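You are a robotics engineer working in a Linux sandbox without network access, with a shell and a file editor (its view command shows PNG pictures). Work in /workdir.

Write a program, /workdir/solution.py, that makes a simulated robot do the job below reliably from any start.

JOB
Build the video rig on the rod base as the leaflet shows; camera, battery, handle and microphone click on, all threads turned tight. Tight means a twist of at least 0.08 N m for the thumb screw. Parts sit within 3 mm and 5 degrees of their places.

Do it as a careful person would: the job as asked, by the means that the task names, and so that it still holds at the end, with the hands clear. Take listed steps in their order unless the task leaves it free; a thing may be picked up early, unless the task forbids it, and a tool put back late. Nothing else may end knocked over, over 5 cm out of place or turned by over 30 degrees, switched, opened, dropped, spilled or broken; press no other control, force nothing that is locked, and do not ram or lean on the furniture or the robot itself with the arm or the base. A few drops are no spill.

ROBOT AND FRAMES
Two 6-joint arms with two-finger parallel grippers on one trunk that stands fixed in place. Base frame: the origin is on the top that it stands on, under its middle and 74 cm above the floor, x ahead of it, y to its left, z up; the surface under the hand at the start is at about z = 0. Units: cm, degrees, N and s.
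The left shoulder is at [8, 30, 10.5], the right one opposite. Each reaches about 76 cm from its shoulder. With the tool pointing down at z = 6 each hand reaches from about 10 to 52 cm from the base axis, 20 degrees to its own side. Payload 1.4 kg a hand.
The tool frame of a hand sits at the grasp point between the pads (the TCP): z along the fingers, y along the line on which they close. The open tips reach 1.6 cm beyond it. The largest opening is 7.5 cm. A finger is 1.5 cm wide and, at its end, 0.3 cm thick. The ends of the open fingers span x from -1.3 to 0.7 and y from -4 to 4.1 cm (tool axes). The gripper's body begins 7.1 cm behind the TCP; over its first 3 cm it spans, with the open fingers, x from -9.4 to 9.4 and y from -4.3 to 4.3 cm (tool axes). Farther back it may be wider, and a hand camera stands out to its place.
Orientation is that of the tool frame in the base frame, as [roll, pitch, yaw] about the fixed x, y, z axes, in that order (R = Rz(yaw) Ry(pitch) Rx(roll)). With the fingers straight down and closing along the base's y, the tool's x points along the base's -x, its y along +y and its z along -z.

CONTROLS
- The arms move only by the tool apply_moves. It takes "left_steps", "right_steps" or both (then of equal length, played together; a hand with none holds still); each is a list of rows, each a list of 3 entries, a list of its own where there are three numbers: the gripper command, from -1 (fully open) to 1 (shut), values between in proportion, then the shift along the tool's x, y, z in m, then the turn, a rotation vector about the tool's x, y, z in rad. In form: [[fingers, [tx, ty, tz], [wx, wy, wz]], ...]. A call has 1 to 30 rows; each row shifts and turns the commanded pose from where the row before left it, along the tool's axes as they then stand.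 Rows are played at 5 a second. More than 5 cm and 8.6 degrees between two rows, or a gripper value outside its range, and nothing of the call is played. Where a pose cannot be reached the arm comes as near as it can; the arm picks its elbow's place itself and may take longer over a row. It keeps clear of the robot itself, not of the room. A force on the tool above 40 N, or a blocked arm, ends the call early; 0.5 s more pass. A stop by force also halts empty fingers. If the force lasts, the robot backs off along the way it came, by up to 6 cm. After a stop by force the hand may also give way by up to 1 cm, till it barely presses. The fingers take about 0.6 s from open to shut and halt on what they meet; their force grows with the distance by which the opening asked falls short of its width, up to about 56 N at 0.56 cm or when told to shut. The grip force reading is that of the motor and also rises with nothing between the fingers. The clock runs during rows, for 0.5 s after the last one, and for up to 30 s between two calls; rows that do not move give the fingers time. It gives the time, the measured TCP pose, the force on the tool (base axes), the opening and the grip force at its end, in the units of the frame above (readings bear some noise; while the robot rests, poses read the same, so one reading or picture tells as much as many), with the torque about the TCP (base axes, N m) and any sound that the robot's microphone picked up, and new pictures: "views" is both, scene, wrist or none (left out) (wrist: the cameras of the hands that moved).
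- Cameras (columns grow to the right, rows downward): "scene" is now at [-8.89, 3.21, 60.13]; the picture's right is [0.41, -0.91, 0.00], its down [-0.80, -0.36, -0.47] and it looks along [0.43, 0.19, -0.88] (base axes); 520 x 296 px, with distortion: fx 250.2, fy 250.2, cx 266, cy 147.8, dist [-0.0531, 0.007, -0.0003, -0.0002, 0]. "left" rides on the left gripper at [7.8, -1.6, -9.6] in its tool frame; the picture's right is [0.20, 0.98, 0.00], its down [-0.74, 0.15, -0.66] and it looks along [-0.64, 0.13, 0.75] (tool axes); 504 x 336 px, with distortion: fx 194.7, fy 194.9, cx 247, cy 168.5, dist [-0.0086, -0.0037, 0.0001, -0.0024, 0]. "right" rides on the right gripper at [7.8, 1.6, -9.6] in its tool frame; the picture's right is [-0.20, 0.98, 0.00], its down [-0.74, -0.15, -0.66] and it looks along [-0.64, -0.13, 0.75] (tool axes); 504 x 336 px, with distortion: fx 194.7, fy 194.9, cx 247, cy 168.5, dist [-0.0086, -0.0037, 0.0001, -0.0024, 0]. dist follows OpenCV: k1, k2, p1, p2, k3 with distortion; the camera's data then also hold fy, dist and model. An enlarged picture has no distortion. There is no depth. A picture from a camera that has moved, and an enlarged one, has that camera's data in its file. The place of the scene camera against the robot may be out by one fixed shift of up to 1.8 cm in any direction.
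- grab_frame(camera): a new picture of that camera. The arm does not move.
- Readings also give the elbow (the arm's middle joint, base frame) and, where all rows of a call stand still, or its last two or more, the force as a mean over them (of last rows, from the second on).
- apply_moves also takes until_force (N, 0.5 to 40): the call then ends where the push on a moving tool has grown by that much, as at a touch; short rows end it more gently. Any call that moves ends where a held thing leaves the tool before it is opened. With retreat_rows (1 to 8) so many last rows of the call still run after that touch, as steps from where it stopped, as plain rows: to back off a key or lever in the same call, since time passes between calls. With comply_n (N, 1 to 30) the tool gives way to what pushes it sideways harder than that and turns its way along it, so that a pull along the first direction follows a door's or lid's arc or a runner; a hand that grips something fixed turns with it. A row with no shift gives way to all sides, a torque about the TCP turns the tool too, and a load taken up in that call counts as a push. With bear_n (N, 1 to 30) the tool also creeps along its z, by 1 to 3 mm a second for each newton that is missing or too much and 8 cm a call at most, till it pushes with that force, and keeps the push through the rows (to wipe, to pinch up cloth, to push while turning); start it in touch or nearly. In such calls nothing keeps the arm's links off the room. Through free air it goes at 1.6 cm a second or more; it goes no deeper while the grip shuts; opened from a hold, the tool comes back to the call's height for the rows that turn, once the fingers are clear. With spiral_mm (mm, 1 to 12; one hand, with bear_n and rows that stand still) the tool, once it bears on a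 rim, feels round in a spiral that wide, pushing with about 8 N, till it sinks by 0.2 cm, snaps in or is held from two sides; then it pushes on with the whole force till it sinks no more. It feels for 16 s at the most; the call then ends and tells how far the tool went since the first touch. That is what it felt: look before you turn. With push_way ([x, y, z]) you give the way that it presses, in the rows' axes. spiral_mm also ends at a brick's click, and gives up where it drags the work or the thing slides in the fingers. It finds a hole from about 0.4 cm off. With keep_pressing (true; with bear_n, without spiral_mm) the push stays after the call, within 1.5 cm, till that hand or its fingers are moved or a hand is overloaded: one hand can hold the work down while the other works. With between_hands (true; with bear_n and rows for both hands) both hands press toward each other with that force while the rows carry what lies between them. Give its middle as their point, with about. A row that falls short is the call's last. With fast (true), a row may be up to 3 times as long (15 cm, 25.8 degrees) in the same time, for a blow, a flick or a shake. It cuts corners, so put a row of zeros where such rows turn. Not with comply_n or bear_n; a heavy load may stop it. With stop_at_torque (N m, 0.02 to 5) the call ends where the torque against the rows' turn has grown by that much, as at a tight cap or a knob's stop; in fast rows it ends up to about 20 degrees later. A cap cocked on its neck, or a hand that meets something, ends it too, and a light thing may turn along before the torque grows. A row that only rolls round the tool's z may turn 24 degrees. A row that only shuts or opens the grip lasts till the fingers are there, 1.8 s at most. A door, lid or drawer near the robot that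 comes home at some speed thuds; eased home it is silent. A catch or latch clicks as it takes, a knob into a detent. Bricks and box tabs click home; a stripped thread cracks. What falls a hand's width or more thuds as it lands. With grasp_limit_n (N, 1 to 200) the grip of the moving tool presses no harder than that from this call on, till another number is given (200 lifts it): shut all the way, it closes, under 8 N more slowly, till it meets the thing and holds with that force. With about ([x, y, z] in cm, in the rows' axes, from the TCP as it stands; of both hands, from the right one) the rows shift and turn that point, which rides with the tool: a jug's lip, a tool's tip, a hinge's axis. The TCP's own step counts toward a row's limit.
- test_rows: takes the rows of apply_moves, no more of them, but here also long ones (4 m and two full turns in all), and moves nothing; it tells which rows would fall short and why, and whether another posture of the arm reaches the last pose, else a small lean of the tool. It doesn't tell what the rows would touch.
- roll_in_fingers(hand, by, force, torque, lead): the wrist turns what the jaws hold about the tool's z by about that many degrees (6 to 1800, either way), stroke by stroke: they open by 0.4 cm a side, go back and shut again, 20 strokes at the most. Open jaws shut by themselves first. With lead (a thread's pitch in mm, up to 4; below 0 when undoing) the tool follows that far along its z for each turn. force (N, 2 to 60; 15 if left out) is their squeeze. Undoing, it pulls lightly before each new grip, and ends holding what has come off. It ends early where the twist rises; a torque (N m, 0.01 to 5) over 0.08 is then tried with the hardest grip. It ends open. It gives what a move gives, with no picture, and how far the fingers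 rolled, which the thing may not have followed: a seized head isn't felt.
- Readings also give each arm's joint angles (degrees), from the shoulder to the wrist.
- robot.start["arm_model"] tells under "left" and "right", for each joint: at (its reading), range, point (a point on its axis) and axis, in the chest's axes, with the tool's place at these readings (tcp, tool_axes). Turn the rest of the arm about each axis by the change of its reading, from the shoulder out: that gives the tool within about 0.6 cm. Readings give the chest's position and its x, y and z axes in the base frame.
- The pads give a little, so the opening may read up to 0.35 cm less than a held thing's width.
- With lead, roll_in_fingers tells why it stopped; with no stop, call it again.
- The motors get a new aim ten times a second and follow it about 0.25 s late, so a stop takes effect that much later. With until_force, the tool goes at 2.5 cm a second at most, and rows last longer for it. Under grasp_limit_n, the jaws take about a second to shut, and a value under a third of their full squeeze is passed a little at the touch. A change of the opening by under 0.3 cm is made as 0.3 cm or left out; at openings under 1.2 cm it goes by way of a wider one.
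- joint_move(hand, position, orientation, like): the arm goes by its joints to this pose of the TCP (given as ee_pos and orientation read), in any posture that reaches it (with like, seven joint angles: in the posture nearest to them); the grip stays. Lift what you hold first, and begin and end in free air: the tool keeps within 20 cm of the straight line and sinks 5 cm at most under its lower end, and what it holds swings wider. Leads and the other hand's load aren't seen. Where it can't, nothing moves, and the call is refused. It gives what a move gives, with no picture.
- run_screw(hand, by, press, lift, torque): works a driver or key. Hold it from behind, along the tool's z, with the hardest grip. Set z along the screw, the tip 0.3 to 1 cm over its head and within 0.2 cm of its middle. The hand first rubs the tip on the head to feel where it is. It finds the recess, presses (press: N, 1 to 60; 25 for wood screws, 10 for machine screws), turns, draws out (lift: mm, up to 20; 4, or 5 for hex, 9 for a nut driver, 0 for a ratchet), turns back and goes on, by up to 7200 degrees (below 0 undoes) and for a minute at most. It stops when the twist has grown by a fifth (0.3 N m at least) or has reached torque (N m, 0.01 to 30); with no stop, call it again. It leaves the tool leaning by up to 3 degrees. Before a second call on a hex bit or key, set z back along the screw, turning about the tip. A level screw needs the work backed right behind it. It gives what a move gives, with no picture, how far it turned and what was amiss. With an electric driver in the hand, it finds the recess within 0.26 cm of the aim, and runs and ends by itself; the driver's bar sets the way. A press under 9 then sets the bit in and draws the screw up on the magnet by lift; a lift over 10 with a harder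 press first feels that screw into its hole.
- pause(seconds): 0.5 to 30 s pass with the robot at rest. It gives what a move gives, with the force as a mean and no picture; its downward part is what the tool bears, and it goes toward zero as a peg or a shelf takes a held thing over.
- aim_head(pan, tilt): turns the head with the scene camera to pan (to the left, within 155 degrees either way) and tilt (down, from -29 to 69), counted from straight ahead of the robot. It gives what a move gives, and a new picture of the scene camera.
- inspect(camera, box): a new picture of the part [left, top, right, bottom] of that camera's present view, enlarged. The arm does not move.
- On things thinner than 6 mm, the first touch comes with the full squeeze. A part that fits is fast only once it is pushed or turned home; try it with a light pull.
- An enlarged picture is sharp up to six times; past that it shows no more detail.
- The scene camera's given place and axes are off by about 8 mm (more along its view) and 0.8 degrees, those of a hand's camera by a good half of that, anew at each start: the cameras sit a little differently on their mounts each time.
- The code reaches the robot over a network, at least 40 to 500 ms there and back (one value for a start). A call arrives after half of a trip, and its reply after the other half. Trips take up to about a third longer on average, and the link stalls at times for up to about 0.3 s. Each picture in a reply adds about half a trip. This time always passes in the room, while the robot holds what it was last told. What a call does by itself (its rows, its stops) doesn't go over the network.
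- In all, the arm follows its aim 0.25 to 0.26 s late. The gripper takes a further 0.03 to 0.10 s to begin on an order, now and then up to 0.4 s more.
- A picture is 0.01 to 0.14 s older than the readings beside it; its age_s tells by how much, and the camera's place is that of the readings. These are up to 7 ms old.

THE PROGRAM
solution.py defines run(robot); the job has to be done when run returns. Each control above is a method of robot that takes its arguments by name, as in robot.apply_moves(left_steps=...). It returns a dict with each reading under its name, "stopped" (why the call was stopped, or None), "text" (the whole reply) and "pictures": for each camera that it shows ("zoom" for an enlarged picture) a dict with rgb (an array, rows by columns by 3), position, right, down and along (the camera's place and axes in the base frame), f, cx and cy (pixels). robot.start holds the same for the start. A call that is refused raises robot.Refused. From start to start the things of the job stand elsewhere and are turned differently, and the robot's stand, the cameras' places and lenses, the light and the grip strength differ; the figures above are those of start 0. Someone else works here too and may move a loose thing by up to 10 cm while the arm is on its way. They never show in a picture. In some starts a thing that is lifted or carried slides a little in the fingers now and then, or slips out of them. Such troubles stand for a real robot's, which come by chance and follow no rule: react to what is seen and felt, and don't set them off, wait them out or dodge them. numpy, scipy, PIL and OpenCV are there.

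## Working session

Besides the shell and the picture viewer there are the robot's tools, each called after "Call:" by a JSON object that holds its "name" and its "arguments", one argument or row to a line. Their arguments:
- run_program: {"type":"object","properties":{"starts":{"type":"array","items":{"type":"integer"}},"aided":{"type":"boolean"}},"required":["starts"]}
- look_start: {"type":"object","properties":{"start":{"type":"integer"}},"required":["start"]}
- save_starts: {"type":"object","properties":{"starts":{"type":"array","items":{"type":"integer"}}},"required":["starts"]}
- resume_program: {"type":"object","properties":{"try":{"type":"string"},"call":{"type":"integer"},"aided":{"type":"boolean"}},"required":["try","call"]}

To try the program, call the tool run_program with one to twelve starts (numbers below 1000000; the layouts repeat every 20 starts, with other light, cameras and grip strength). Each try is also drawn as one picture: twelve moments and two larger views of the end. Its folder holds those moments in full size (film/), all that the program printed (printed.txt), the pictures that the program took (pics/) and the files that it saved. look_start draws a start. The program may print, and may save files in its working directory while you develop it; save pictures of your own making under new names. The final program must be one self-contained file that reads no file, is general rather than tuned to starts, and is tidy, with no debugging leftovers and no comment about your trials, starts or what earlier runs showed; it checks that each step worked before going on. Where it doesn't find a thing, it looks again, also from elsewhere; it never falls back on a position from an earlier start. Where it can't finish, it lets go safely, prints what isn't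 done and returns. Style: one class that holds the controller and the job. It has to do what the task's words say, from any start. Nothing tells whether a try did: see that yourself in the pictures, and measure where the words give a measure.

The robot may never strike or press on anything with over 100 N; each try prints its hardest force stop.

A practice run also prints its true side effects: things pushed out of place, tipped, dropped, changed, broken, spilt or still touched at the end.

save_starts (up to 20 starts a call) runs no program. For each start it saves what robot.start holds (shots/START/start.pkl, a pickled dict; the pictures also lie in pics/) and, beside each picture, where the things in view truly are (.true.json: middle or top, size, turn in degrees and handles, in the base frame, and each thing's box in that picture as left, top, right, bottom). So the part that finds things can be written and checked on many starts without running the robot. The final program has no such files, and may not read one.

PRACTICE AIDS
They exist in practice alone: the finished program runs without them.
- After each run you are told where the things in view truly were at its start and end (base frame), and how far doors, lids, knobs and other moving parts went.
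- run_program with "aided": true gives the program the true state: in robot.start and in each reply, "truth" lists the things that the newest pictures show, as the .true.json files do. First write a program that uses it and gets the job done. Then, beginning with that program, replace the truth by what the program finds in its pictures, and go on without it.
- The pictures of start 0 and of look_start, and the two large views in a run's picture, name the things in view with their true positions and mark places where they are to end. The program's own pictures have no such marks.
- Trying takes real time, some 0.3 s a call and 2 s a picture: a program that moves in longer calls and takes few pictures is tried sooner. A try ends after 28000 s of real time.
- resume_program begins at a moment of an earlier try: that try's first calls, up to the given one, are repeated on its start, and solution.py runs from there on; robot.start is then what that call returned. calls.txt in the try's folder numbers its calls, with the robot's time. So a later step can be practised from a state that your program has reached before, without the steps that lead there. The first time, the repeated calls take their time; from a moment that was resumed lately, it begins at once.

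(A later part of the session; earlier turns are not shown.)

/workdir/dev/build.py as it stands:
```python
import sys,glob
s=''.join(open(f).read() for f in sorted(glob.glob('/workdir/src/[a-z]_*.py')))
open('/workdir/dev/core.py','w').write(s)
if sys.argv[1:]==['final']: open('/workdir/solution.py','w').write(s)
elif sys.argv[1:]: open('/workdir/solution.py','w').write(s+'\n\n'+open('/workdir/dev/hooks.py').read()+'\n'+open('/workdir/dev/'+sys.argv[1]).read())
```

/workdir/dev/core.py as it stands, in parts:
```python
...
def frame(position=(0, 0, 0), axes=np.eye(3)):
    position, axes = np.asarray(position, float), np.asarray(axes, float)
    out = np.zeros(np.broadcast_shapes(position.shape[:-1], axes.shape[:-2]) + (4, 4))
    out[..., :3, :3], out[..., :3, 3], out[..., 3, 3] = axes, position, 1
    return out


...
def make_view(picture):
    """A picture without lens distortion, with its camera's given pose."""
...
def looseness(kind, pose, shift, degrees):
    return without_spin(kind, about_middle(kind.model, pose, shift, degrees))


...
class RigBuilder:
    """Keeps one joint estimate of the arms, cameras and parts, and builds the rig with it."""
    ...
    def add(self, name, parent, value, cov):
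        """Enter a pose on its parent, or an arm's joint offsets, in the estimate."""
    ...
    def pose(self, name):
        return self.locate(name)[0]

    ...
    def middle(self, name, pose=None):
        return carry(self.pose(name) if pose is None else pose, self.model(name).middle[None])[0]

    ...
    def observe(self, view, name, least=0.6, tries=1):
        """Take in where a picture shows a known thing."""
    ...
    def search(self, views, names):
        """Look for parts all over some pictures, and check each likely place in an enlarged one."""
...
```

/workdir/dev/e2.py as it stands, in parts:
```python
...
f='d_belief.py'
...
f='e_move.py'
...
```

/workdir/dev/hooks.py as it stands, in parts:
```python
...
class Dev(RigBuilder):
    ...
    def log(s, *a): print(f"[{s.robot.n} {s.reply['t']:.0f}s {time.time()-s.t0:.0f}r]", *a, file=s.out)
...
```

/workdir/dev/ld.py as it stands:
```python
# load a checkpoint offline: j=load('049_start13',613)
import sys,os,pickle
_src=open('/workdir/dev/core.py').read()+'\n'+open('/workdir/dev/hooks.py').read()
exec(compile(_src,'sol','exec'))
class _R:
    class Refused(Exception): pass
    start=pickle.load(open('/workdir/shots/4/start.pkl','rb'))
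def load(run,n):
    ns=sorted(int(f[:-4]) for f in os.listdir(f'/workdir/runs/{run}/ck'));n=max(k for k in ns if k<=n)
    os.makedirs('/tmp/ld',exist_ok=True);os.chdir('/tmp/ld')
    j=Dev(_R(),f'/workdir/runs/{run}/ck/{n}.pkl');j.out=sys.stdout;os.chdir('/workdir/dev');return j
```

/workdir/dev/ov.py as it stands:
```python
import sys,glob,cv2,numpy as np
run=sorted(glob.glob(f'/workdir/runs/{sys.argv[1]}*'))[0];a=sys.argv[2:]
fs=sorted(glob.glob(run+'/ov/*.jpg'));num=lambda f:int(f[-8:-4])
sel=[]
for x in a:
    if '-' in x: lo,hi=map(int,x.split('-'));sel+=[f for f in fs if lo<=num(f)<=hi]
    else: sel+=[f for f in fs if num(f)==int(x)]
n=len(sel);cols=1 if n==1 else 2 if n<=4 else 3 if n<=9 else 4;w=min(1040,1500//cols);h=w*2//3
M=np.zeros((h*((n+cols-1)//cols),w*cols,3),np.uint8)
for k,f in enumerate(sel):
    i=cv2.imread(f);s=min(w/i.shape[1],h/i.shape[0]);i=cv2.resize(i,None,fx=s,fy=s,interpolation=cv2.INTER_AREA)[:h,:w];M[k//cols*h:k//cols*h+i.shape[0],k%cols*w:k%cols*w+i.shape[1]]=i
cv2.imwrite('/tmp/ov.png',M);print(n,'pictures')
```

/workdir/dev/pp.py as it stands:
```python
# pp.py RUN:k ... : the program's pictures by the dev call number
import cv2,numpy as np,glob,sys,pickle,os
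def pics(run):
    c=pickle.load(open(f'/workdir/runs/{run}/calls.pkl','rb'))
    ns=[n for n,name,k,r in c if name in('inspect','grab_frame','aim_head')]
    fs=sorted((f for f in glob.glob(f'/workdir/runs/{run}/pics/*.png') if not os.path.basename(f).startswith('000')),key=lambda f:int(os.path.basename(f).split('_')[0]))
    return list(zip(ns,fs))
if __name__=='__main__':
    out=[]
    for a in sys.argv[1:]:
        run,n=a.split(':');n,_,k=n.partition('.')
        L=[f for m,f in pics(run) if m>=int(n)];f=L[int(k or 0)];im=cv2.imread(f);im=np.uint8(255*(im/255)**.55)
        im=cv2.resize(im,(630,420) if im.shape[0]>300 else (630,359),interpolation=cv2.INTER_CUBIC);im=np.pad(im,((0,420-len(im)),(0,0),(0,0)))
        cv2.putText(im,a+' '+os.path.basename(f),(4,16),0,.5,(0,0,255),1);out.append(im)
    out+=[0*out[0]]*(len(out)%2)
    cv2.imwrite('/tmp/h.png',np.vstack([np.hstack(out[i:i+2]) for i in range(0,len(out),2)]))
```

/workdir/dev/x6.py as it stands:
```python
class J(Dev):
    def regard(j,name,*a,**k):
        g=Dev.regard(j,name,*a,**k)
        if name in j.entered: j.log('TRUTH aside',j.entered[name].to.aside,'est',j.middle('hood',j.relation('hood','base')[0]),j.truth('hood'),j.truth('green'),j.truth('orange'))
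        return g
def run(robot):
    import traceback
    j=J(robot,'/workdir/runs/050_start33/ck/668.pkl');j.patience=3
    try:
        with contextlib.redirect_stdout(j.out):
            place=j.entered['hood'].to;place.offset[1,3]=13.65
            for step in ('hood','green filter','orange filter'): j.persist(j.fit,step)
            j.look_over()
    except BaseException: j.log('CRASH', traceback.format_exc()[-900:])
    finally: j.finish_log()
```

```bash
cd /workdir/dev; cat hooks.py; cat viz.py | head -60
```

```text
import pickle, os, time, sys, glob
np.set_printoptions(suppress=True, linewidth=170, precision=2)
class Tap:
    def __init__(s, robot):
        s.last = robot.start; s.r, s.n, s.log, s.start, s.Refused, s.truth, s.pics = robot, 0, [], robot.start, robot.Refused, {}, 0
        s.keep(robot.start)
    def keep(s, r):
        for t in r.get('truth') or []:
            if 'centre' in t: s.truth.setdefault(t['name'], []).append(t)
    def __getattr__(s, name):
        def call(**k):
            r = getattr(s.r, name)(**k); s.n += 1; s.pics += len(r.get('pictures') or {})
            s.log.append((s.n, name, k, {a: b for a, b in r.items() if a not in ('pictures',)}))
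            s.keep(r); s.last = r
            return r
        return call
def overlay(view, items, label, size=420):
    im = np.uint8(255 * (view.image.clip(0, 255) / 255) ** .7)
    im = cv2.resize(im, None, fx=2, fy=2, interpolation=cv2.INTER_CUBIC)[..., ::-1].copy()
    for px, f in items:
        for p, k in zip(px, f):
            cv2.circle(im, tuple(np.int32(((p + .5) * 2 - .5) * 8)), 10, (255, 255, 0) if k < 0 else (0, 255, 0) if k > .5 else (255, 0, 255), -1, cv2.LINE_AA, 3)
    cv2.putText(im, label[:70], (4, 22), 0, .7, (255, 0, 0), 2, cv2.LINE_AA)
    return im
class Dev(RigBuilder):
    verbose = 1
    def __init__(s, robot, resume=None):
        tap = Tap(robot); os.makedirs('ov', exist_ok=True); os.makedirs('ck', exist_ok=True)
        s.out = open('log.txt', 'w', buffering=1); s.t0 = time.time()
        if resume:
            d = pickle.load(open(resume, 'rb')); tap.n = d.pop('n'); s.refuted = {}; s.handled = set(); s.squeeze = 0.0; s.__dict__.update(d); s.robot = tap
            s.lenses = {k: dict(v, rgb=np.zeros(v['rgb'], np.uint8)) if isinstance(v['rgb'], tuple) else v for k, v in s.lenses.items()}
            s.kinds = kinds_of_parts(); s.parts = {n: s.kinds[PARTS[n]] for n in s.parts if n != 'base'}
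            s.stand = stand_shape(); s.keep_out = d.get('keep_out') or keep_out_shape(pickle.load(open('/workdir/dev/leaf.pkl', 'rb'))[int(resume.split('start')[1].split('/')[0]) % 20]); s.free_base(); s.troubles = 0
            s.building_room = shape([box(both(7), (-12, 27), (0, 20), "white")], 5)
        else: RigBuilder.__init__(s, tap)
    def log(s, *a): print(f"[{s.robot.n} {s.reply['t']:.0f}s {time.time()-s.t0:.0f}r]", *a, file=s.out)
    def checkpoint(s, tag):
        d = {k: v for k, v in s.__dict__.items() if k not in ('robot', 'kinds', 'bench', 'stand', 'furniture', 'building_room', 'out', 't0', 'quiet', 'trial')}
        d['parts'] = list(s.parts); d['n'] = s.robot.n
        d['lenses'] = {k: dict(v, rgb=np.shape(v['rgb'])) for k, v in s.lenses.items()}; d['reply'] = dict(s.reply, pictures={})
        pickle.dump(d, open(f'ck/{s.robot.n}.pkl', 'wb'))
        if tag: s.log('CHECKPOINT', tag)
    def put(s, name, move):
        s.move, s.name = move, name; s.log('PUT', name, move.hand, move.to.step, to_twist(move.to.pose)); return RigBuilder.put(s, name, move)
    def pick(s, name, move):
        s.move, s.name = move, name; s.log('PICK', name, move.hand, 'w', move.width, 'grasp', move.grasp[:3, 3], move.grasp[:3, 2]); return RigBuilder.pick(s, name, move)
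    def truth(s, word):
        return [(t['centre'], t['yaw'], t['tilt']) for t in s.robot.last.get('truth') or [] if word in t['name']]
    def finish_log(s):
        s.checkpoint('end')
        pickle.dump(s.robot.log, open('calls.pkl', 'wb')); s.log('END pics', s.robot.pics)
    def take(s, *a, **k):
        v = RigBuilder.take(s, *a, **k); v.n = s.robot.n; v.items = []; v.label = f'{v.n} {v.camera}'
        if v.camera in HANDS:
            d = np.linalg.norm(v.given[:3, 3] - (s.tool_reading(v.camera) @ frame((7.8, -1.6 * SIDE[v.camera], -9.6)))[:3, 3])
            if d > .2: s.log(f'  STILL MOVING {d:.2f}')
        return v
    trial = None
    def observe(s, view, name, *a, **k):
        if s.trial is not None:
            fit = RigBuilder.observe(s, view, name, *a, **k); s.trial.append((s.values, view, fit)); return fit
        before = s.relation(name, view.camera + ' camera')[0]
        fit = RigBuilder.observe(s, view, name, *a, **k); s.report(view, name, fit, before); return fit
    def follow(s, views, name, slips, *a, **k):
        before = [s.relation(name, v.camera + ' camera')[0] for v in views]; s.trial = []
        try: seen = RigBuilder.follow(s, views, name, slips, *a, **k)
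        finally: trial, s.trial = s.trial, None
        for v, b in zip(views, before):
            s.report(v, name, next((f for vals, w, f in trial if vals is s.values and w is v), None), b, ' SLIP' * (trial[0][0] is not s.values))
        return seen
    def report(s, view, name, fit, before, note=''):
        after = s.relation(name, view.camera + ' camera')[0]; m = s.model(name)
        d = np.linalg.norm(carry(after, m.middle[None]) - carry(before, m.middle[None]))
        if not hasattr(view, 'items'): view.items = []; view.n = s.robot.n; view.label = ''
        if fit:
            s.log(f'  see {view.camera}:{name} share {fit.share:.2f} n {fit.count} surprise {fit.surprise:.1f} moved {d:.2f}cm {apart(before, after)[1]:.1f}deg' + (f' colour {fit.colour:.2f}' if name in s.parts else '') + note)
            view.items.append((project(view, carry(after, fit.pieces.at)), fit.found))
        else:
            pc = pieces_in_view(view, m, after, s.screen(view.camera, name))
            s.log(f'  see {view.camera}:{name} FAILED n {len(pc.at)}' + note); view.items.append((pc.pixel, np.full(len(pc.at), -1)))
        view.label += f' {name}' + ('' if fit else '!')
        if name not in ('bench',) or 'base' not in s.parts: cv2.imwrite(f'ov/{view.n:04d}.jpg', overlay(view, view.items, view.label))
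    def identify(s, view, name, near, reach):
        ok = RigBuilder.identify(s, view, name, near, reach)
        s.log('identify', name, np.array(near), ok, to_twist(s.pose(name)) if ok else '')
        if not ok: cv2.imwrite(f'ov/{view.n:04d}.jpg', overlay(view, [], f'{view.n} no {name}'))
        return ok
    def set_fingers(s, *a, **k):
        if s.margin < 2: s.checkpoint('')
        s.quiet = True
        try: RigBuilder.set_fingers(s, *a, **k)
        finally: s.quiet = False
    quiet = False
    def push(s, hand, posture, forces):
        RigBuilder.push(s, hand, posture, forces); s.log('  push', forces[-1], s.reply[hand + '_contact_force'], s.pose(hand)[:3, 3], np.degrees(s.lag(hand)))
    def play(s, orders, **o):
        if s.margin < 2 and not s.quiet: s.checkpoint('')
        try: return RigBuilder.play(s, orders, **o)
        finally:
            r = s.reply; extra = s.extra()
            for hand, (rows, aim) in orders.items():
                if s.verbose > 1 or o or extra or not np.any([row[1] for row in rows]): s.log('  play', hand, len(rows), {k: np.round(v, 2).tolist() for k, v in o.items()}, 'lag', np.degrees(s.lag(hand)), 'F', r[hand + '_contact_force'], 'w', r[hand + '_grip_width'], extra)
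    def assume_lag(s, hand, lags):
        d = np.degrees(lags - s.lag(hand)); RigBuilder.assume_lag(s, hand, lags)
        if np.abs(d).max() > 1: s.log('  resync', hand, s.held(hand), d)
    def leave(s, name, move):
        try: RigBuilder.leave(s, name, move)
        finally: s.log('LEFT', name, to_twist(s.pose(name)), 'off', np.array(apart(s.pose(name), s.short_of(move.to, 0))), s.truth(name.rstrip(' 12').split()[-1 if 'filter' not in name else 0]))
    def fit(s, step):
        s.checkpoint('STEP ' + step); RigBuilder.fit(s, step); name = s.placed[step]
        s.log('DONE', step, name, f'error {s.error(name):.2f}', s.truth(name.rstrip(' 12').split()[-1 if 'filter' not in name else 0]))
    def persist(s, action, *arguments):
        def wrapped(*a):
            try: action(*a)
            except (RuntimeError, ValueError, LookupError, s.robot.Refused) as e:
                import traceback; s.log('TROUBLE', '' if isinstance(e, RuntimeError) else 'BUG ' + traceback.format_exc()[-400:], e, [f.name for f in traceback.extract_tb(e.__traceback__)][1:]); s.checkpoint('trouble'); s.troubles = getattr(s, 'troubles', 0) + 1
                if s.troubles > s.patience: raise SystemError('patience')
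                raise
        return RigBuilder.persist(s, wrapped, *arguments)
    patience = 99
    def recover(s, over):
        s.log('RECOVER', over)
        try: RigBuilder.recover(s, over)
        except (RuntimeError, ValueError, LookupError, s.robot.Refused) as e: s.log('TROUBLE IN RECOVER', repr(e)); raise
    def forget(s, name): s.log('FORGET', name); RigBuilder.forget(s, name)
    def extra(s): return [l for l in s.reply['text'].split('\n') if not l.startswith(('t:', 'left_', 'right_', 'chest', 'head', 'left joints', 'right joints', 'stops so far'))]
    def advance(s, name, place, gap, *a, **k):
        g = RigBuilder.advance(s, name, place, gap, *a, **k); h = s.parents[name]; t = s.short_of(place, g) @ inverse(s.values[name]); e = s.pose(h) @ inverse(t)
        s.log(f'  advance to {gap:.2f} got {g:.2f} lag', np.degrees(s.lag(h)), 'F', s.reply[h + '_contact_force'], 'side', (s.pose(h) - t)[:3, 3], np.degrees(to_twist(e)[3:])); return g
    def verify(s, name):
        RigBuilder.verify(s, name); s.log('VERIFY', name, name in s.parts, to_twist(s.pose(name)), f'error {s.error(name):.2f}' if name in s.entered else '', s.truth(name.rstrip(' 12').split()[-1 if 'filter' not in name else 0]))
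    def look_across(s, name, place):
        s.log('ACROSS', name); RigBuilder.look_across(s, name, place)
    def settle(s, hand, tool, tolerance, points=np.zeros((1, 3)), *a):
        n = s.robot.n; RigBuilder.settle(s, hand, tool, tolerance, points, *a); e = carry(s.pose(hand), points) - carry(tool, points)
        s.log(f'  settle in {s.robot.n-n}', e.mean(0), f'{np.linalg.norm(e, axis=1).max():.2f}')
    def route(s, hand, goal):
        t = time.time(); p = RigBuilder.route(s, hand, goal); s.log(f'  route {hand} {len(p)} nodes {time.time()-t:.1f}s to', np.degrees(goal).round()); return p
    def plan(s, name, *a, **k):
        t = time.time(); p = RigBuilder.plan(s, name, *a, **k)
        s.log(f'PLAN {name} {time.time()-t:.1f}s', show_plan(s, name, p)); return p
def show_plan(j, name, p):
    if not p: return 'FAIL'
    lean = lambda T: int(np.degrees(np.arccos(-T[2, 2])))
    return f'{lean(j.pose(name) @ p[0].grasp)}>' + ' '.join(m.hand[0] + ('H' if m.to is None else ('' if m.to.final else 'S' if m.to.depth else 'T') + str(lean(m.to.pose @ m.turn @ m.grasp))) for m in p) + f':{p[0].total-REGRASP*len(p):.1f}'
from geo import *
import json
def load(f):
    j=json.load(open(f[:-3]+'json'));j['rgb']=cv2.imread(f)[...,::-1];return make_view(j)
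def draw(view,items,scale=2,gamma=.7,crop=False,label=''):
    im=np.uint8(255*(view.image.clip(0,255)/255)**gamma)
    im=cv2.resize(im,None,fx=scale,fy=scale,interpolation=cv2.INTER_CUBIC)[...,::-1].copy()
    allp=[]
    for it in items:
        if isinstance(it,tuple): pc=pieces_in_view(view,it[0],it[1],None,1500);px=pc.pixel;f=np.full(len(px),-1)
        elif it is None: continue
        else: px=project(view,carry(it.pose,it.pieces.at));f=it.found
        allp.append(px)
        for p,k in zip(px,f):
            c=(255,255,0) if k<0 else (0,255,0) if k>.5 else (255,0,255)
            cv2.circle(im,tuple(np.int32(((p+.5)*scale-.5)*8)),8,c,-1,cv2.LINE_AA,3)
    if crop and allp and len(np.vstack(allp)):
        p=np.vstack(allp)*scale;a=np.maximum(p.min(0)-20,0).astype(int);b=(p.max(0)+20).astype(int);im=im[a[1]:b[1],a[0]:b[0]].copy()
    cv2.putText(im,label,(2,14),0,.5,(255,0,0),1,cv2.LINE_AA)
    return im
def sheet(ims,out,cols,size=None):
    if size:
        ims=[cv2.resize(i,None,fx=(s:=min(size[0]/i.shape[1],size[1]/i.shape[0])),fy=s,interpolation=cv2.INTER_AREA if s<1 else cv2.INTER_CUBIC) for i in ims]
    w=max(i.shape[1] for i in ims);h=max(i.shape[0] for i in ims);rows=(len(ims)+cols-1)//cols
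    M=np.zeros((h*rows,w*cols,3),np.uint8)
    for k,i in enumerate(ims): M[k//cols*h:k//cols*h+i.shape[0],k%cols*w:k%cols*w+i.shape[1]]=i
    cv2.imwrite(out,M)
```

```bash
cd /workdir/dev; cat replay.py; cat ../src/e_move.py
```

```text
import pickle,glob,json,os,sys,numpy as np
from PIL import Image
class Replay:
    class Refused(Exception): pass
    def __init__(s,run,n):
        s.dir=sorted(glob.glob(f'/workdir/runs/{run}*'))[0];s.log=pickle.load(open(s.dir+'/calls.pkl','rb'));s.start={'truth':[]}
        pics=sorted(glob.glob(s.dir+'/pics/*.png'),key=lambda f:int(os.path.basename(f).split('_')[0]))
        calls=[c[0] for c in s.log if c[1] in('grab_frame','inspect','aim_head')]
        s.pic=dict(zip(calls,pics[-len(calls):]));s.n=n;s.by={c[0]:c for c in s.log}
    def __getattr__(s,name):
        def call(**k):
            s.n+=1;c=s.by[s.n];assert c[1]==name,(s.n,c[1],name);r=dict(c[3]);r['pictures']={}
            if s.n in s.pic:
                f=s.pic[s.n];d=json.load(open(f[:-4]+'.json'));d['rgb']=np.array(Image.open(f).convert('RGB'));d.setdefault('f',d.get('fx'))
                r['pictures']={os.path.basename(f)[:-4].split('_')[1]:d}
            return r
        return call
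def load(run,n):
    os.makedirs('/tmp/rp',exist_ok=True);os.chdir('/tmp/rp')
    g={};exec(open('/workdir/dev/core.py').read()+open('/workdir/dev/hooks.py').read(),g)
    r=Replay(run,n);j=g['Dev'](r,f'{r.dir}/ck/{n}.pkl');j.out=sys.stdout;j.checkpoint=lambda tag:None
    return j,r,g
def skip(j,r):
    "play the next logged move without planning it"
    c=r.by[r.n+1];j.note(getattr(j.robot,c[1])(**c[2]))

    # ------------------------------------------------------------ moving

    def obstacles(self, skip=()):
        fixed = [(self.stand, self.values["stand"]), (self.keep_out, np.eye(4)), (self.furniture, np.eye(4))]
        return fixed + [(kind.model, self.pose(name)) for name, kind in self.parts.items() if name not in skip]

    def room(self, hand, joints, opening, skip=(), load=None, cap=1.0, ahead=False):
        """The least room around an arm, its hand and the points of its load, for each posture.

        When planning ahead, the other arm counts as parked.
        """
        arm, arm_radii, tools = arm_balls(hand, joints)
        arm, tools = carry(self.values["stand"], arm), self.values["stand"] @ tools @ self.values[hand]
        middles, radii = hand_balls(hand, opening)
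        points, radii = carry(tools, middles), radii + 0.12 * np.minimum(radii, 3)
        if load is not None:
            points, radii = np.concatenate([points, carry(tools, load)], 1), np.r_[radii, np.zeros(len(load))]
        coarse = (radii > 1) | (np.arange(len(radii)) % 8 == 0)
        between = np.linalg.norm(points[:, coarse, None] - arm[:, None, :10], axis=3)
        least = (between - radii[coarse, None] - arm_radii[:10]).min((1, 2)) - 0.6
        points = np.concatenate([points, arm[:, 3:]], 1)
        radii = np.broadcast_to(np.r_[radii, arm_radii[3:] + 0.3], points.shape[:2])
        room = np.minimum(points[..., 2] - radii - floor_height(points) - self.headroom, cap)
        others, other_radii = self.balls(other_hand(hand), parked(other_hand(hand)) if ahead else None)
        other_radii = other_radii + 0.7 * (other_radii > 3.5)
        near = cdist(points.reshape(-1, 3), others[other_radii > 3]).min(1).reshape(room.shape) < (14 if ahead else 20)
        room[near] = np.minimum(room[near], (cdist(points[near], others) - other_radii).min(1) - radii[near])
        for model, pose in self.obstacles(skip if ahead else [*skip, self.held(hand)]):
            near = np.sum((points - carry(pose, model.middle[None])[0]) ** 2, 2) < (model.radius + radii + cap) ** 2
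            room[near] = np.minimum(room[near], gaps(model, carry(inverse(pose), points[near]), radii[near], cap))
        return np.minimum(room.min(1), least)

    def load(self, hand):
        name = self.held(hand)
        return None if name is None else carry(self.values[name], self.parts[name].hull)

    def route(self, hand, goal):
        """Postures that lead to a goal clear of everything; away from both ends the room has to widen."""
        ends, load, burden = np.array([self.joints(hand), goal]), self.load(hand), self.burden(hand)
        end_tools = skeleton(hand, ends)[2]
        lifted = np.vstack([solve_arm(hand, shifted(end_tools @ frame(-back * Z), up * Z))
                            for back, up in ((0, 3), (2.5, 0), (5, 0), (9, 0), (0, 7), (4, 4), (0, 12))]).clip(LOWER, UPPER)

        def room(joints):
            return self.room(hand, joints, self.opening(hand), (), load, self.margin + 0.1)
        allowed = np.minimum(0.7 * room(ends), room(ends) - 0.05)
        least_leeway = min(leeway_under(hand, ends, *burden).min(), -5) - 1
        for widening, count, scatter in ((0.12, 250, 0.2), (0.05, 400, 0.35), (0.02, 600, 0.5)):
            def free(joints):
                distance, angle = apart(skeleton(hand, joints)[2][:, None], end_tools)
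                wanted = np.minimum((allowed + widening * (distance + angle / 8)).min(1), self.margin)
                return (room(joints) >= wanted) & (leeway_under(hand, joints, *burden) > least_leeway)
            blend, height = self.rng.uniform(-0.15, 1.15, (count, 1)).clip(0, 1), self.rng.uniform(0, 1.2, (count, 1))
            nodes = ends[0] + blend * (ends[1] - ends[0])
            nodes = np.vstack([nodes + height * (raised(nodes) - nodes), np.repeat(lifted, count // 50, 0)])
            nodes = np.vstack([lifted, raised(ends), nodes + scatter * self.rng.standard_normal(nodes.shape)]).clip(LOWER, UPPER)
            path = shortest_way(np.vstack([ends, nodes[free(nodes)]]), free)
            if path is not None:
                return path
        raise RuntimeError(f"no clear way for the {hand} arm")

    def rows(self, hand, path, lags):
        """Rows that aim the motors by some lags beyond true postures, and the motors' last aim."""
        motors, burden = path - self.values[hand + " arm"], self.burden(hand)
        aims = (motors - sag(hand, motors, *burden) - torques(hand, motors, *burden) / STIFFNESS
                + lags + BACKLASH * np.clip(2 * lags / FRICTION_LAG, -1, 1)).clip(LOWER - RESERVE, UPPER + RESERVE)
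        tools = skeleton(hand, np.vstack([self.aims[hand], aims]))[2]
        steps = to_twist(inverse(tools[:-1]) @ tools[1:])
        return [[self.grip[hand], (step[:3] / 100).tolist(), step[3:].tolist()] for step in steps], aims[-1]

    def play(self, orders, **options):
        """Play each hand's rows and keep track of the motors' aims; tells whether a twist ended them."""
        steps = {hand + "_steps": rows for hand, (rows, _) in orders.items()}
        reply = self.note(self.robot.apply_moves(**steps, **options))
        stopped = reply["stopped"] or "out of reach" in reply["text"] and "a row fell short"
        for hand, (_, aim) in orders.items():
            self.aims[hand] = self.motors[hand] if stopped else aim
        if stopped and "torque grew" not in stopped:
            raise RuntimeError(f"a move was stopped: {stopped}")
        return bool(stopped)

    def relax(self, *hands, beyond=0.0):
        """Take the aims back to where the arms are, so that they carry their burdens and no longer push."""
        most = max(np.abs(self.lag(hand)).sum() for hand in hands)
        shares = np.linspace(1, 0, min(int(most / 0.04) + 3, 31))[1:, None]
        if most > beyond:
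            self.play({hand: self.rows(hand, self.joints(hand) + 0 * shares, shares * self.lag(hand)) for hand in hands})

    def assume_lag(self, hand, lags):
        self.aims[hand] = self.aims[hand] + lags - self.lag(hand)

    def drive(self, hand, path):
        """Go through postures in free air, where each joint that runs trails by its friction."""
        self.relax(hand, beyond=0.06)
        for piece in np.array_split(path, -(-len(path) // 29)):
            before, anchor, lags = self.motors[hand], self.joints(hand), [self.lag(hand).clip(-FRICTION_LAG, FRICTION_LAG)]
            piece = np.vstack([(anchor + piece[0]) / 2, piece])
            for joints in piece:
                moving = np.abs(joints - anchor) > np.radians(0.03)
                lags.append(np.where(moving, np.sign(joints - anchor) * FRICTION_LAG, lags[-1]))
                anchor = np.where(moving, joints, anchor)
            self.play({hand: self.rows(hand, piece, np.array(lags[1:]))})
            if self.held(hand) and self.opening(hand) < EMPTY:
                raise RuntimeError(f"the {self.held(hand)} has slipped out of the fingers")
            off = apart(*skeleton(hand, np.array([piece[-1], self.joints(hand)]))[2])[0]
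            if off > 0.7 and np.linalg.norm(self.reply[hand + "_contact_force"]) > 10 + self.burden(hand)[1]:
                raise RuntimeError(f"the {hand} hand has met something")
            ran = np.abs(self.motors[hand] - before) > np.radians(0.15)
            self.assume_lag(hand, np.where(ran, lags[-1], self.lag(hand).clip(-1.5 * FRICTION_LAG, 1.5 * FRICTION_LAG)))
            if off > 4:
                raise RuntimeError(f"the {hand} arm did not follow")

    def shake(self, hand, path, strength=2.5, fading=9):
        """Go through postures with a tremble that frees the joints of friction and fades at the end."""
        self.relax(hand, beyond=0.06)
        points, axes, tool = skeleton(hand, path[-1])
        signs = np.array(list(itertools.product((1, -1), repeat=6))) * FRICTION_LAG
        pattern = signs[np.linalg.norm(signs @ np.cross(axes, tool[:3, 3] + 2 * tool[:3, 2] - points), axis=1)[:32].argmin()]
        path = np.vstack([path] + fading * [path[-1]])
        left = np.arange(len(path))[::-1]
        lags = strength * np.outer(np.minimum(left / fading, 1) * (-1) ** left, pattern)
        for piece in np.array_split(np.arange(len(path)), -(-len(path) // 30)):
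            self.play({hand: self.rows(hand, path[piece], lags[piece])})

    def glide(self, hand, postures):
        """Go through postures by the joints, easing in and out of each leg."""
        path = []
        for a, b in zip(postures, postures[1:]):
            tools = skeleton(hand, np.linspace(a, b, 21))[2]
            distance, angle = apart(tools[:-1], tools[1:])
            shares = np.linspace(0, 1, int(20 * 1.5 * max(distance.max() / 4, angle.max() / 7)) + 3)[1:, None]
            path += list(a + (3 * shares ** 2 - 2 * shares ** 3) * (b - a))
        self.drive(hand, np.array(path))

    def travel(self, hand, joints):
        """Go to a posture through free air, with the other arm out of the way."""
        self.park(other_hand(hand))
        self.glide(hand, self.route(hand, joints))

    def idle(self, hand):
        """Whether a hand is empty but still out over the work."""
        return self.held(hand) is None and np.abs(self.joints(hand) - parked(hand)).max() > 0.2

    def park(self, *hands):
        for hand in filter(self.idle, hands):
            self.glide(hand, self.route(hand, parked(hand)))

    def line(self, hand, tool, step, lean=0.0):
        """Postures along the straight way to a pose of the tool."""
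        now = self.pose(hand)
        distance, angle = apart(now, tool)
        shares = np.sin(np.linspace(0, np.pi / 2, int(1.5 * max(distance, angle / 4) / step) + 3)[1:, None])
        path = self.joints_for(hand, now @ from_twist(shares * to_twist(inverse(now) @ tool)), lean)
        if leeway(path).min() < -4:
            raise RuntimeError(f"out of the {hand} arm's reach")
        return path

    def slide(self, hand, tool, step=0.8, lean=0.0):
        self.drive(hand, self.line(hand, tool, step, lean))

    def within_reach(self, hand, tool, lean):
        return self.values["stand"] @ skeleton(hand, self.joints_for(hand, tool, lean))[2] @ self.values[hand]

    def settle(self, hand, tool, tolerance, points=np.zeros((1, 3)), loose=np.zeros(3)):
        """Shake the arm in free air till these points of the tool are in place, less exactly along one way."""
        if max(np.divide(apart(self.pose(hand), tool), (1.5, 3))) > 1:
            self.slide(hand, tool)
        for attempt in range(5):
            self.shake(hand, self.joints_for(hand, tool[None]))
            self.assume_lag(hand, 0.4 * self.lag(hand).clip(-FRICTION_LAG, FRICTION_LAG))
            errors = carry(self.pose(hand), points) - carry(tool, points)
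            if np.linalg.norm(errors - 0.7 * np.outer(errors @ loose, loose), axis=1).max() < tolerance + 0.015 * attempt:
                break

    def set_fingers(self, hand, opening, **options):
        self.grip[hand] = float(np.clip(1 - 2 * opening / WIDEST, -1, 1))
        self.play({hand: ([[self.grip[hand], [0, 0, 0], [0, 0, 0]]], self.aims[hand])}, **options)

    def obscured(self, hand, point, eyes):
        """Which lines of sight to a point the other arm or a thing blocks."""
        spots = (point + np.linspace(0.08, 0.8, 14)[:, None, None] * (eyes - point)).reshape(-1, 3)
        middles, radii = self.balls(other_hand(hand))
        room = [gaps(model, carry(inverse(pose), spots), np.zeros(len(spots)), 1) for model, pose in self.obstacles()
                if np.linalg.norm(carry(pose, model.middle[None]) - point) > 1]
        return (np.min(room + [(cdist(spots, middles) - radii).min(1)], 0).reshape(14, -1) < 0.3).any(0)

    def peer(self, hand, point, reach, used, across=np.zeros(3)):
        """Bring a hand's camera to a new posture that sees a point from this far, best at right angles to some way."""
        self.park(other_hand(hand))
        yaw, lean, side = np.radians(corners(np.arange(-180, 180, 15), np.arange(-45, 76, 15), (-45, -25, 0, 25, 45))).T
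        tools = frame(axes=turn(2, yaw) @ turn(1, np.pi - lean) @ turn(0, side))
        mount = self.values[hand + " camera"]
        gaze = unit(mount[:3, 2] - 0.3 * mount[:3, 1])
        tools[:, :3, 3] = point - tools[:, :3, :3] @ (mount[:3, 3] + reach * gaze)
        joints = self.joints_for(hand, tools)
        gazes, joints = tools[leeway(joints) > 3, :3, :3] @ gaze, joints[leeway(joints) > 3]
        if not len(joints):
            return False
        costs = 4 * np.linalg.norm(gazes + Z, axis=1) + 10 * np.abs(gazes @ across) + 8 * self.obscured(hand, point, point - reach * gazes)
        costs += 0.3 * np.linalg.norm(joints - self.joints(hand), axis=1)
        for other in used:
            costs += 6 * np.exp(-np.linalg.norm(joints - other, axis=1))
        for index in np.argsort(costs):
            if self.room(hand, joints[index:index + 1], self.opening(hand), (), self.load(hand), 5.0) > self.margin + 0.5:
                self.travel(hand, joints[index])
                used.append(joints[index])
                return True
        return False

    def calibrate(self, hand):
        """Learn the arm's errors from looks at the rod base in different postures."""
        used, seen = [], 0
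        for point, reach in (((2, 6), 30), ((0, 0), 25), ((6, 8), 23), ((0, -3), 23), ((0, 5), 22), ((3, 3), 28), ((5, 0), 26), ((0, 0), 32)):
            if not self.peer(hand, np.r_[point, 5] + 3 * SIDE[hand] * Y, reach, used):
                continue
            view = self.take(hand)
            if self.observe(view, "bench", 0.55, 1 if seen else 4):
                seen += 1
                self.observe(view, hand, 0.6, 2)
                self.learn_board(view)
                if seen == 5:
                    return
        if seen < 2:
            raise RuntimeError(f"the {hand} hand's camera did not find the rod base")
```

```bash
cd /workdir/dev; python3 build.py x6.py; cat > t55.py <<'EOF'
# hood x from single groups of views, with a fresh prior
from ld import *
import json,re
from PIL import Image
from pp import pics
def viewof(j,f,cam):
    d=json.load(open(f[:-4]+'.json'));d['rgb']=np.array(Image.open(f).convert('RGB'));d.setdefault('f',d.get('fx'))
    v=make_view(d);v.camera=cam;v.board=j.board[cam];return v
def groups(run):
    c=pickle.load(open(f'/workdir/runs/{run}/calls.pkl','rb'));P=dict(pics(run));T={};last={}
    cks=sorted(int(f[:-4]) for f in os.listdir(f'/workdir/runs/{run}/ck'))
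    txt=open(f'/workdir/runs/{run}/log.txt').read()
    a=re.search(r'^\[(\d+) .*?\] DONE orange filter',txt,re.M);b=re.search(r'^\[(\d+) .*?\] CHECKPOINT STEP battery',txt,re.M)
    if not(a and b): return
    a,b=int(a.group(1)),int(b.group(1));g=[]
    for n,name,k,r in c:
        for t in r.get('truth') or []:
            if 'centre' in t: last[t['name']]=t
        if name in('inspect','grab_frame'): g.append((n,k['camera'],P[n]))
        else:
            if g and a<g[-1][0]<=b+3 and g[-1][0] in cks: yield g,np.array(last['matte box hood']['centre'])-[*last['rod base']['centre'][:2],0]
            g=[]
if __name__=='__main__':
  S=[]
  for run in sorted(glob.glob('/workdir/runs/050_*')+glob.glob('/workdir/runs/049_*')):
    run=os.path.basename(run)
    for g,t in groups(run): S.append((run,g,t))
  pickle.dump(S,open('/workdir/dev/hs.pkl','wb'));print(len(S))
  for run,g,t in S[:8]: print(run,[(n,c) for n,c,f in g],t)
EOF
python3 t55.py
```

```text
138
049_start1 [(773, 'left'), (774, 'scene'), (775, 'left')] [ 0.1 16.9  6.8]
049_start1 [(777, 'left'), (778, 'scene'), (779, 'left')] [ 0.1 16.9  6.8]
049_start1 [(781, 'left'), (782, 'scene'), (783, 'left')] [ 0.1 16.9  6.8]
049_start12 [(764, 'left'), (765, 'scene'), (766, 'left')] [ 0.  16.8  6.8]
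049_start12 [(768, 'left'), (769, 'scene'), (770, 'left')] [ 0.  16.8  6.8]
049_start12 [(772, 'left'), (773, 'scene'), (774, 'left')] [ 0.  16.8  6.8]
049_start13 [(834, 'left'), (835, 'scene'), (836, 'left')] [ 0.  16.9  6.8]
049_start13 [(838, 'left'), (839, 'scene'), (840, 'left')] [ 0.  16.9  6.8]
```

```bash
cd /workdir/dev; python3 - <<'EOF'
import pickle
S=pickle.load(open('hs.pkl','rb'))
from collections import Counter
print(Counter(r for r,g,t in S))
EOF
python3 ov.py 050_start33 770-800; grep -A0 "see\|VERIFY\|DONE" ../runs/050_start33/log.txt | awk -F'[[ ]' '$2>=765 && $2<=800' | cut -c1-150
```

```text
Counter({'050_start27': 24, '050_start34': 20, '049_start7': 17, '050_start38': 14, '050_start30': 12, '049_start1': 3, '049_start12': 3, '049_start13': 3, '049_start14': 3, '049_start15': 3, '049_start16': 3, '049_start17': 3, '049_start19': 3, '049_start3': 3, '050_start20': 3, '050_start22': 3, '050_start24': 3, '050_start25': 3, '050_start28': 3, '050_start29': 3, '050_start31': 3, '050_start33': 3})
9 pictures
[765 1915s 2341r]   see left:bench share 0.91 n 334 surprise 0.5 moved 0.03cm 0.0deg
[765 1915s 2341r]   see left:base FAILED n 0
[767 1915s 2343r]   see left:bench share 0.90 n 309 surprise 0.2 moved 0.01cm 0.0deg
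[767 1915s 2343r]   see scene:bench share 0.96 n 246 surprise 0.1 moved 0.00cm 0.0deg
[767 1915s 2343r]   see left:base FAILED n 0
[767 1915s 2343r]   see scene:base FAILED n 8
[767 1915s 2343r]   see left:hood share 0.94 n 207 surprise 2.3 moved 0.02cm 0.2deg colour 0.85
[767 1915s 2343r]   see scene:hood share 1.00 n 330 surprise 0.9 moved 0.02cm 0.1deg colour 0.75
[767 1915s 2343r]   see left:orange filter share 0.95 n 311 surprise 0.7 moved 0.01cm 0.1deg colour 0.94
[767 1915s 2343r]   see scene:orange filter share 0.95 n 317 surprise 1.2 moved 0.01cm 0.1deg colour 0.91
[786 1960s 2402r]   see left:bench share 0.86 n 211 surprise 0.6 moved 0.05cm 0.1deg
[786 1960s 2402r]   see left:base FAILED n 28
[788 1960s 2403r]   see left:bench share 0.85 n 176 surprise 1.1 moved 0.04cm 0.0deg
[788 1960s 2403r]   see scene:bench share 0.91 n 246 surprise 0.1 moved 0.00cm 0.0deg
[788 1960s 2403r]   see left:base share 0.98 n 36 surprise 0.2 moved 0.01cm 0.1deg colour 0.79
[788 1960s 2403r]   see scene:base share 1.03 n 51 surprise 0.6 moved 0.02cm 0.0deg colour 0.87
[788 1960s 2404r]   see left:hood share 0.98 n 340 surprise 2.3 moved 0.02cm 0.1deg colour 0.88
[788 1960s 2404r]   see scene:hood share 0.93 n 397 surprise 2.3 moved 0.01cm 0.1deg colour 0.81
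[788 1960s 2405r]   see left:orange filter share 0.99 n 91 surprise 3.3 moved 0.16cm 1.7deg colour 0.90 SLIP
[788 1960s 2405r]   see scene:orange filter share 1.01 n 72 surprise 2.2 moved 0.16cm 1.7deg colour 0.94 SLIP
[788 1960s 2405r] DONE orange filter orange filter error 0.34 [([30.2, 18.4, 9.3], -91.0, 1)]
[794 1984s 2418r]   see left:bench share 0.99 n 216 surprise 1.2 moved 0.02cm 0.1deg
[794 1984s 2418r]   see scene:bench share 0.99 n 291 surprise 0.1 moved 0.00cm 0.0deg
[794 1984s 2419r]   see left:base share 1.01 n 121 surprise 2.3 moved 0.04cm 0.3deg colour 0.85
[794 1984s 2419r]   see scene:base share 1.01 n 118 surprise 1.0 moved 0.03cm 0.3deg colour 0.89
[794 1984s 2419r]   see left:hood share 1.01 n 275 surprise 0.5 moved 0.04cm 0.6deg colour 0.76
[794 1984s 2419r]   see scene:hood share 0.97 n 400 surprise 1.5 moved 0.05cm 0.6deg colour 0.83
[795 1984s 2420r]   see left:bench share 0.99 n 215 surprise 1.1 moved 0.01cm 0.1deg
[795 1984s 2420r]   see left:base share 1.00 n 123 surprise 1.1 moved 0.01cm 0.2deg colour 0.92
[795 1984s 2420r]   see left:hood share 1.01 n 275 surprise 0.4 moved 0.02cm 0.1deg colour 0.73
[795 1984s 2420r] VERIFY hood True [ 0.02 13.63  1.73 -0.02  0.01 -0.01] error 0.33 [([30.1, 18.9, 6.8], -91.0, 1)]
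[798 1988s 2423r]   see left:bench share 1.00 n 113 surprise 0.8 moved 0.04cm 0.0deg
[798 1988s 2423r]   see scene:bench share 1.00 n 203 surprise 0.2 moved 0.00cm 0.0deg
[798 1988s 2423r]   see left:base share 0.98 n 102 surprise 2.2 moved 0.04cm 0.2deg colour 0.94
[798 1988s 2423r]   see scene:base share 1.03 n 54 surprise 0.3 moved 0.02cm 0.2deg colour 0.86
[798 1988s 2424r]   see left:hood share 1.02 n 277 surprise 0.5 moved 0.03cm 0.1deg colour 0.75
[798 1988s 2424r]   see scene:hood share 0.97 n 400 surprise 0.9 moved 0.02cm 0.1deg colour 0.80
[798 1988s 2424r]   see left:green filter share 1.02 n 100 surprise 2.2 moved 0.11cm 1.2deg colour 0.85
[798 1988s 2424r]   see scene:green filter share 0.97 n 118 surprise 2.9 moved 0.11cm 1.1deg colour 0.90
[799 1988s 2425r]   see left:bench share 1.00 n 113 surprise 0.8 moved 0.02cm 0.0deg
[799 1988s 2425r]   see left:base share 0.99 n 107 surprise 1.2 moved 0.02cm 0.1deg colour 0.94
[799 1988s 2425r]   see left:hood share 1.01 n 250 surprise 0.5 moved 0.02cm 0.1deg colour 0.84
[799 1988s 2426r]   see left:green filter share 1.01 n 98 surprise 0.9 moved 0.02cm 0.1deg colour 0.86
[799 1988s 2426r] VERIFY green filter True [ 0.16 14.89  4.74  0.03  0.   -0.01] error 0.55 [([30.2, 16.7, 9.3], -91.0, 1)]
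```

View /tmp/ov.png

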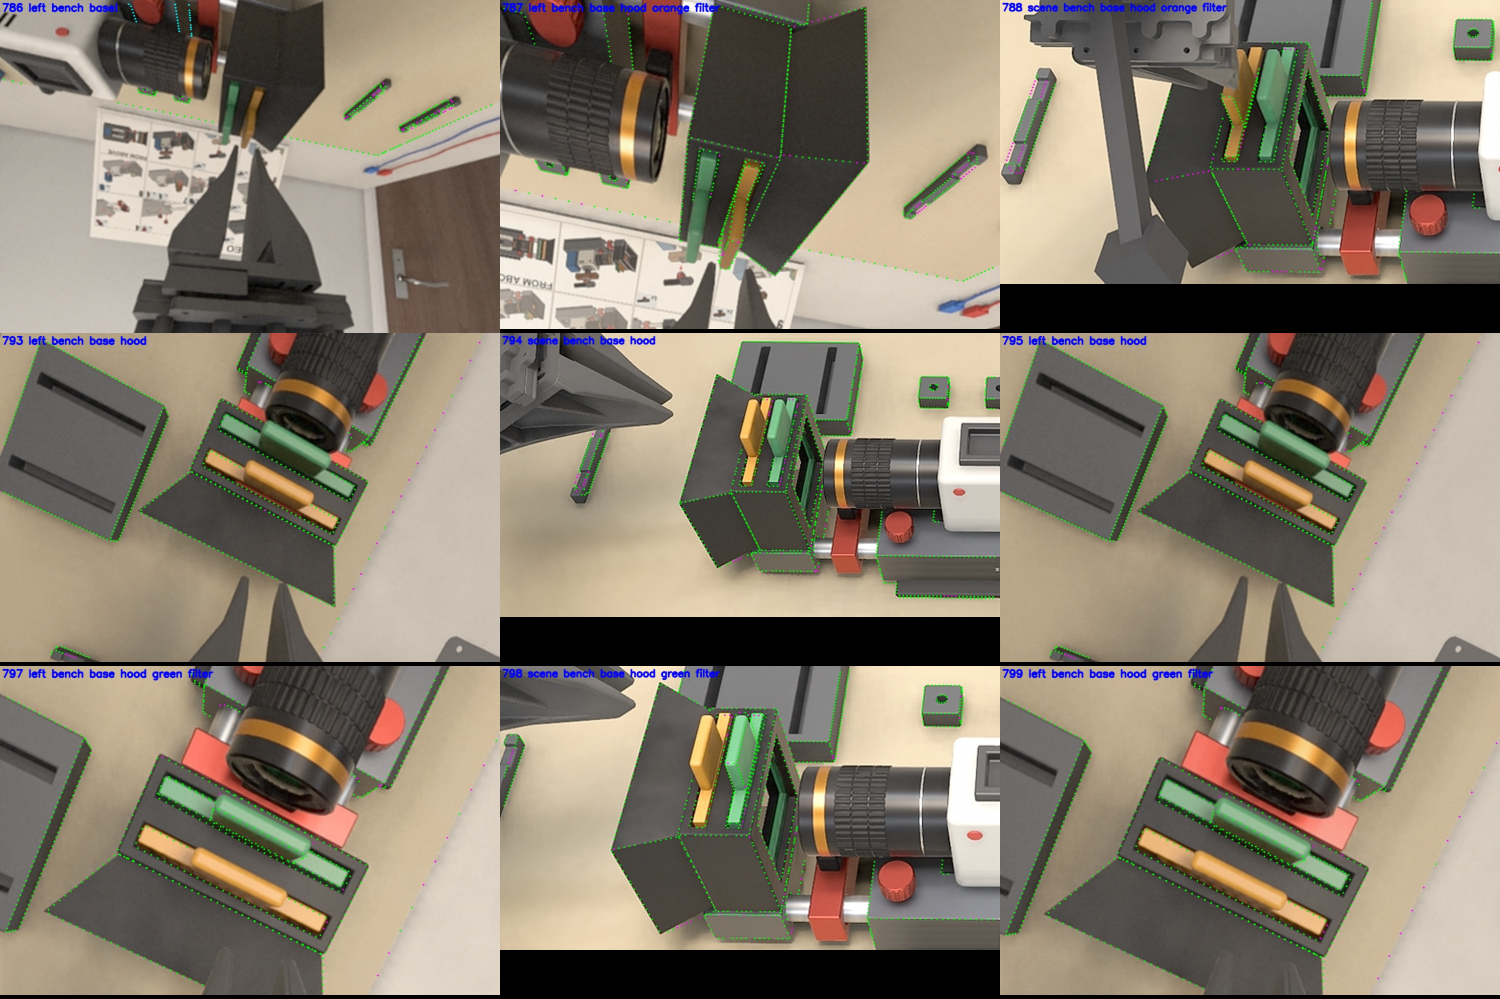

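```bash
cd /workdir/dev; cat > t56.py <<'EOF'
from t55 import *
S=pickle.load(open('/workdir/dev/hs.pkl','rb'));done=set();R=[]
for run,g,t in S:
    if run in done: continue
    done.add(run);j=load(run,g[-1][0]);j.out=open('/dev/null','w');os.chdir('/tmp/ld');os.makedirs('ov',exist_ok=True)
    views=[viewof(j,f,c) for n,c,f in g];v0,c0=dict(j.values),j.cov.copy();row=[t[0],j.middle('hood',j.values['hood'])[0]]
    for which,zs,z0 in (([0,2],.04,1.7),([0,1,2],.04,1.7),([0,2],.15,1.7),([0,1,2],.15,1.7),([0,2],.03,1.6),([0,1,2],.03,1.6)):
        j.values,j.cov=dict(v0),c0.copy();pose=frame((0,v0['hood'][1,3],z0))
        j.add('hood','base',pose,looseness(j.parts['hood'],pose,(.2,.2,zs),(1,.3,1.5)))
        for k in which:
            RigBuilder.observe(j,views[k],'base');RigBuilder.observe(j,views[k],'hood')
        m=j.middle('hood',j.values['hood']);row.append(m[0])
    gaze=j.pose(g[0][1]+' camera')[:3,3]-j.middle('hood')
    print(run,np.array(row),m[2].round(2),gaze.round(0),flush=True);R.append(row)
R=np.array(R);E=R[:,1:]-R[:,:1];print(E.mean(0),E.std(0))
EOF
time python3 t56.py
```

```text
049_start1 [0.1  0.07 0.12 0.12 0.1  0.1  0.15 0.15] 6.88 [-6.  4. 22.]
049_start12 [ 0.   -0.02 -0.02 -0.01 -0.03 -0.02  0.    0.02] 6.86 [-7.  4. 22.]
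049_start13 [0.   0.07 0.12 0.12 0.1  0.1  0.14 0.14] 6.88 [-5.  5. 22.]
049_start14 [0.2  0.03 0.07 0.07 0.05 0.04 0.11 0.11] 6.87 [-8.  2. 21.]
049_start15 [0.1  0.06 0.14 0.12 0.15 0.11 0.14 0.13] 6.87 [ 1.  3. 23.]
049_start16 [0.1  0.06 0.11 0.09 0.11 0.08 0.11 0.1 ] 6.89 [ 0.  3. 23.]
049_start17 [0.1  0.05 0.09 0.08 0.09 0.07 0.08 0.1 ] 6.88 [ 2.  2. 23.]
049_start19 [0.2  0.07 0.13 0.12 0.13 0.12 0.13 0.14] 6.89 [ 1.  3. 23.]
049_start3 [0.1  0.08 0.11 0.13 0.11 0.12 0.1  0.13] 6.86 [ 3.  3. 23.]
049_start7 [0.1  0.02 0.09 0.09 0.03 0.02 0.16 0.16] 6.87 [-15.   5.  17.]
050_start20 [0.1  0.03 0.08 0.07 0.04 0.04 0.11 0.11] 6.86 [-9.  7. 20.]
050_start22 [0.1  0.06 0.11 0.1  0.11 0.09 0.11 0.11] 6.89 [ 0.  3. 23.]
050_start24 [-0.2  -0.09 -0.05 -0.07 -0.05 -0.07 -0.06 -0.06] 6.86 [ 1.  3. 23.]
050_start25 [0.2  0.08 0.09 0.1  0.05 0.09 0.13 0.13] 6.87 [-11.   4.  20.]
050_start27 [0.1  0.03 0.13 0.07 0.07 0.03 0.2  0.14] 6.87 [-15.   5.  17.]
050_start28 [0.1  0.05 0.11 0.09 0.11 0.09 0.1  0.1 ] 6.87 [ 1.  2. 23.]
050_start29 [0.1  0.03 0.04 0.05 0.04 0.04 0.05 0.07] 6.88 [ 2.  3. 23.]
050_start30 [0.1  0.06 0.1  0.09 0.04 0.05 0.18 0.19] 6.87 [-15.   5.  17.]
050_start31 [0.2  0.03 0.07 0.07 0.08 0.07 0.06 0.08] 6.88 [ 2.  2. 23.]
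050_start33 [0.1  0.06 0.12 0.1  0.12 0.1  0.12 0.12] 6.89 [ 1.  3. 23.]
050_start34 [0.1  0.03 0.05 0.04 0.04 0.02 0.08 0.09] 6.87 [-7.  2. 22.]
050_start38 [ 0.   -0.06  0.01  0.01 -0.03 -0.04  0.06  0.06] 6.86 [-11.   2.  20.]
[-0.05 -0.01 -0.01 -0.03 -0.03  0.01  0.01] [0.06 0.07 0.06 0.07 0.07 0.07 0.06]
real	3m31.499s
user	3m13.689s
sys	0m3.930s
```

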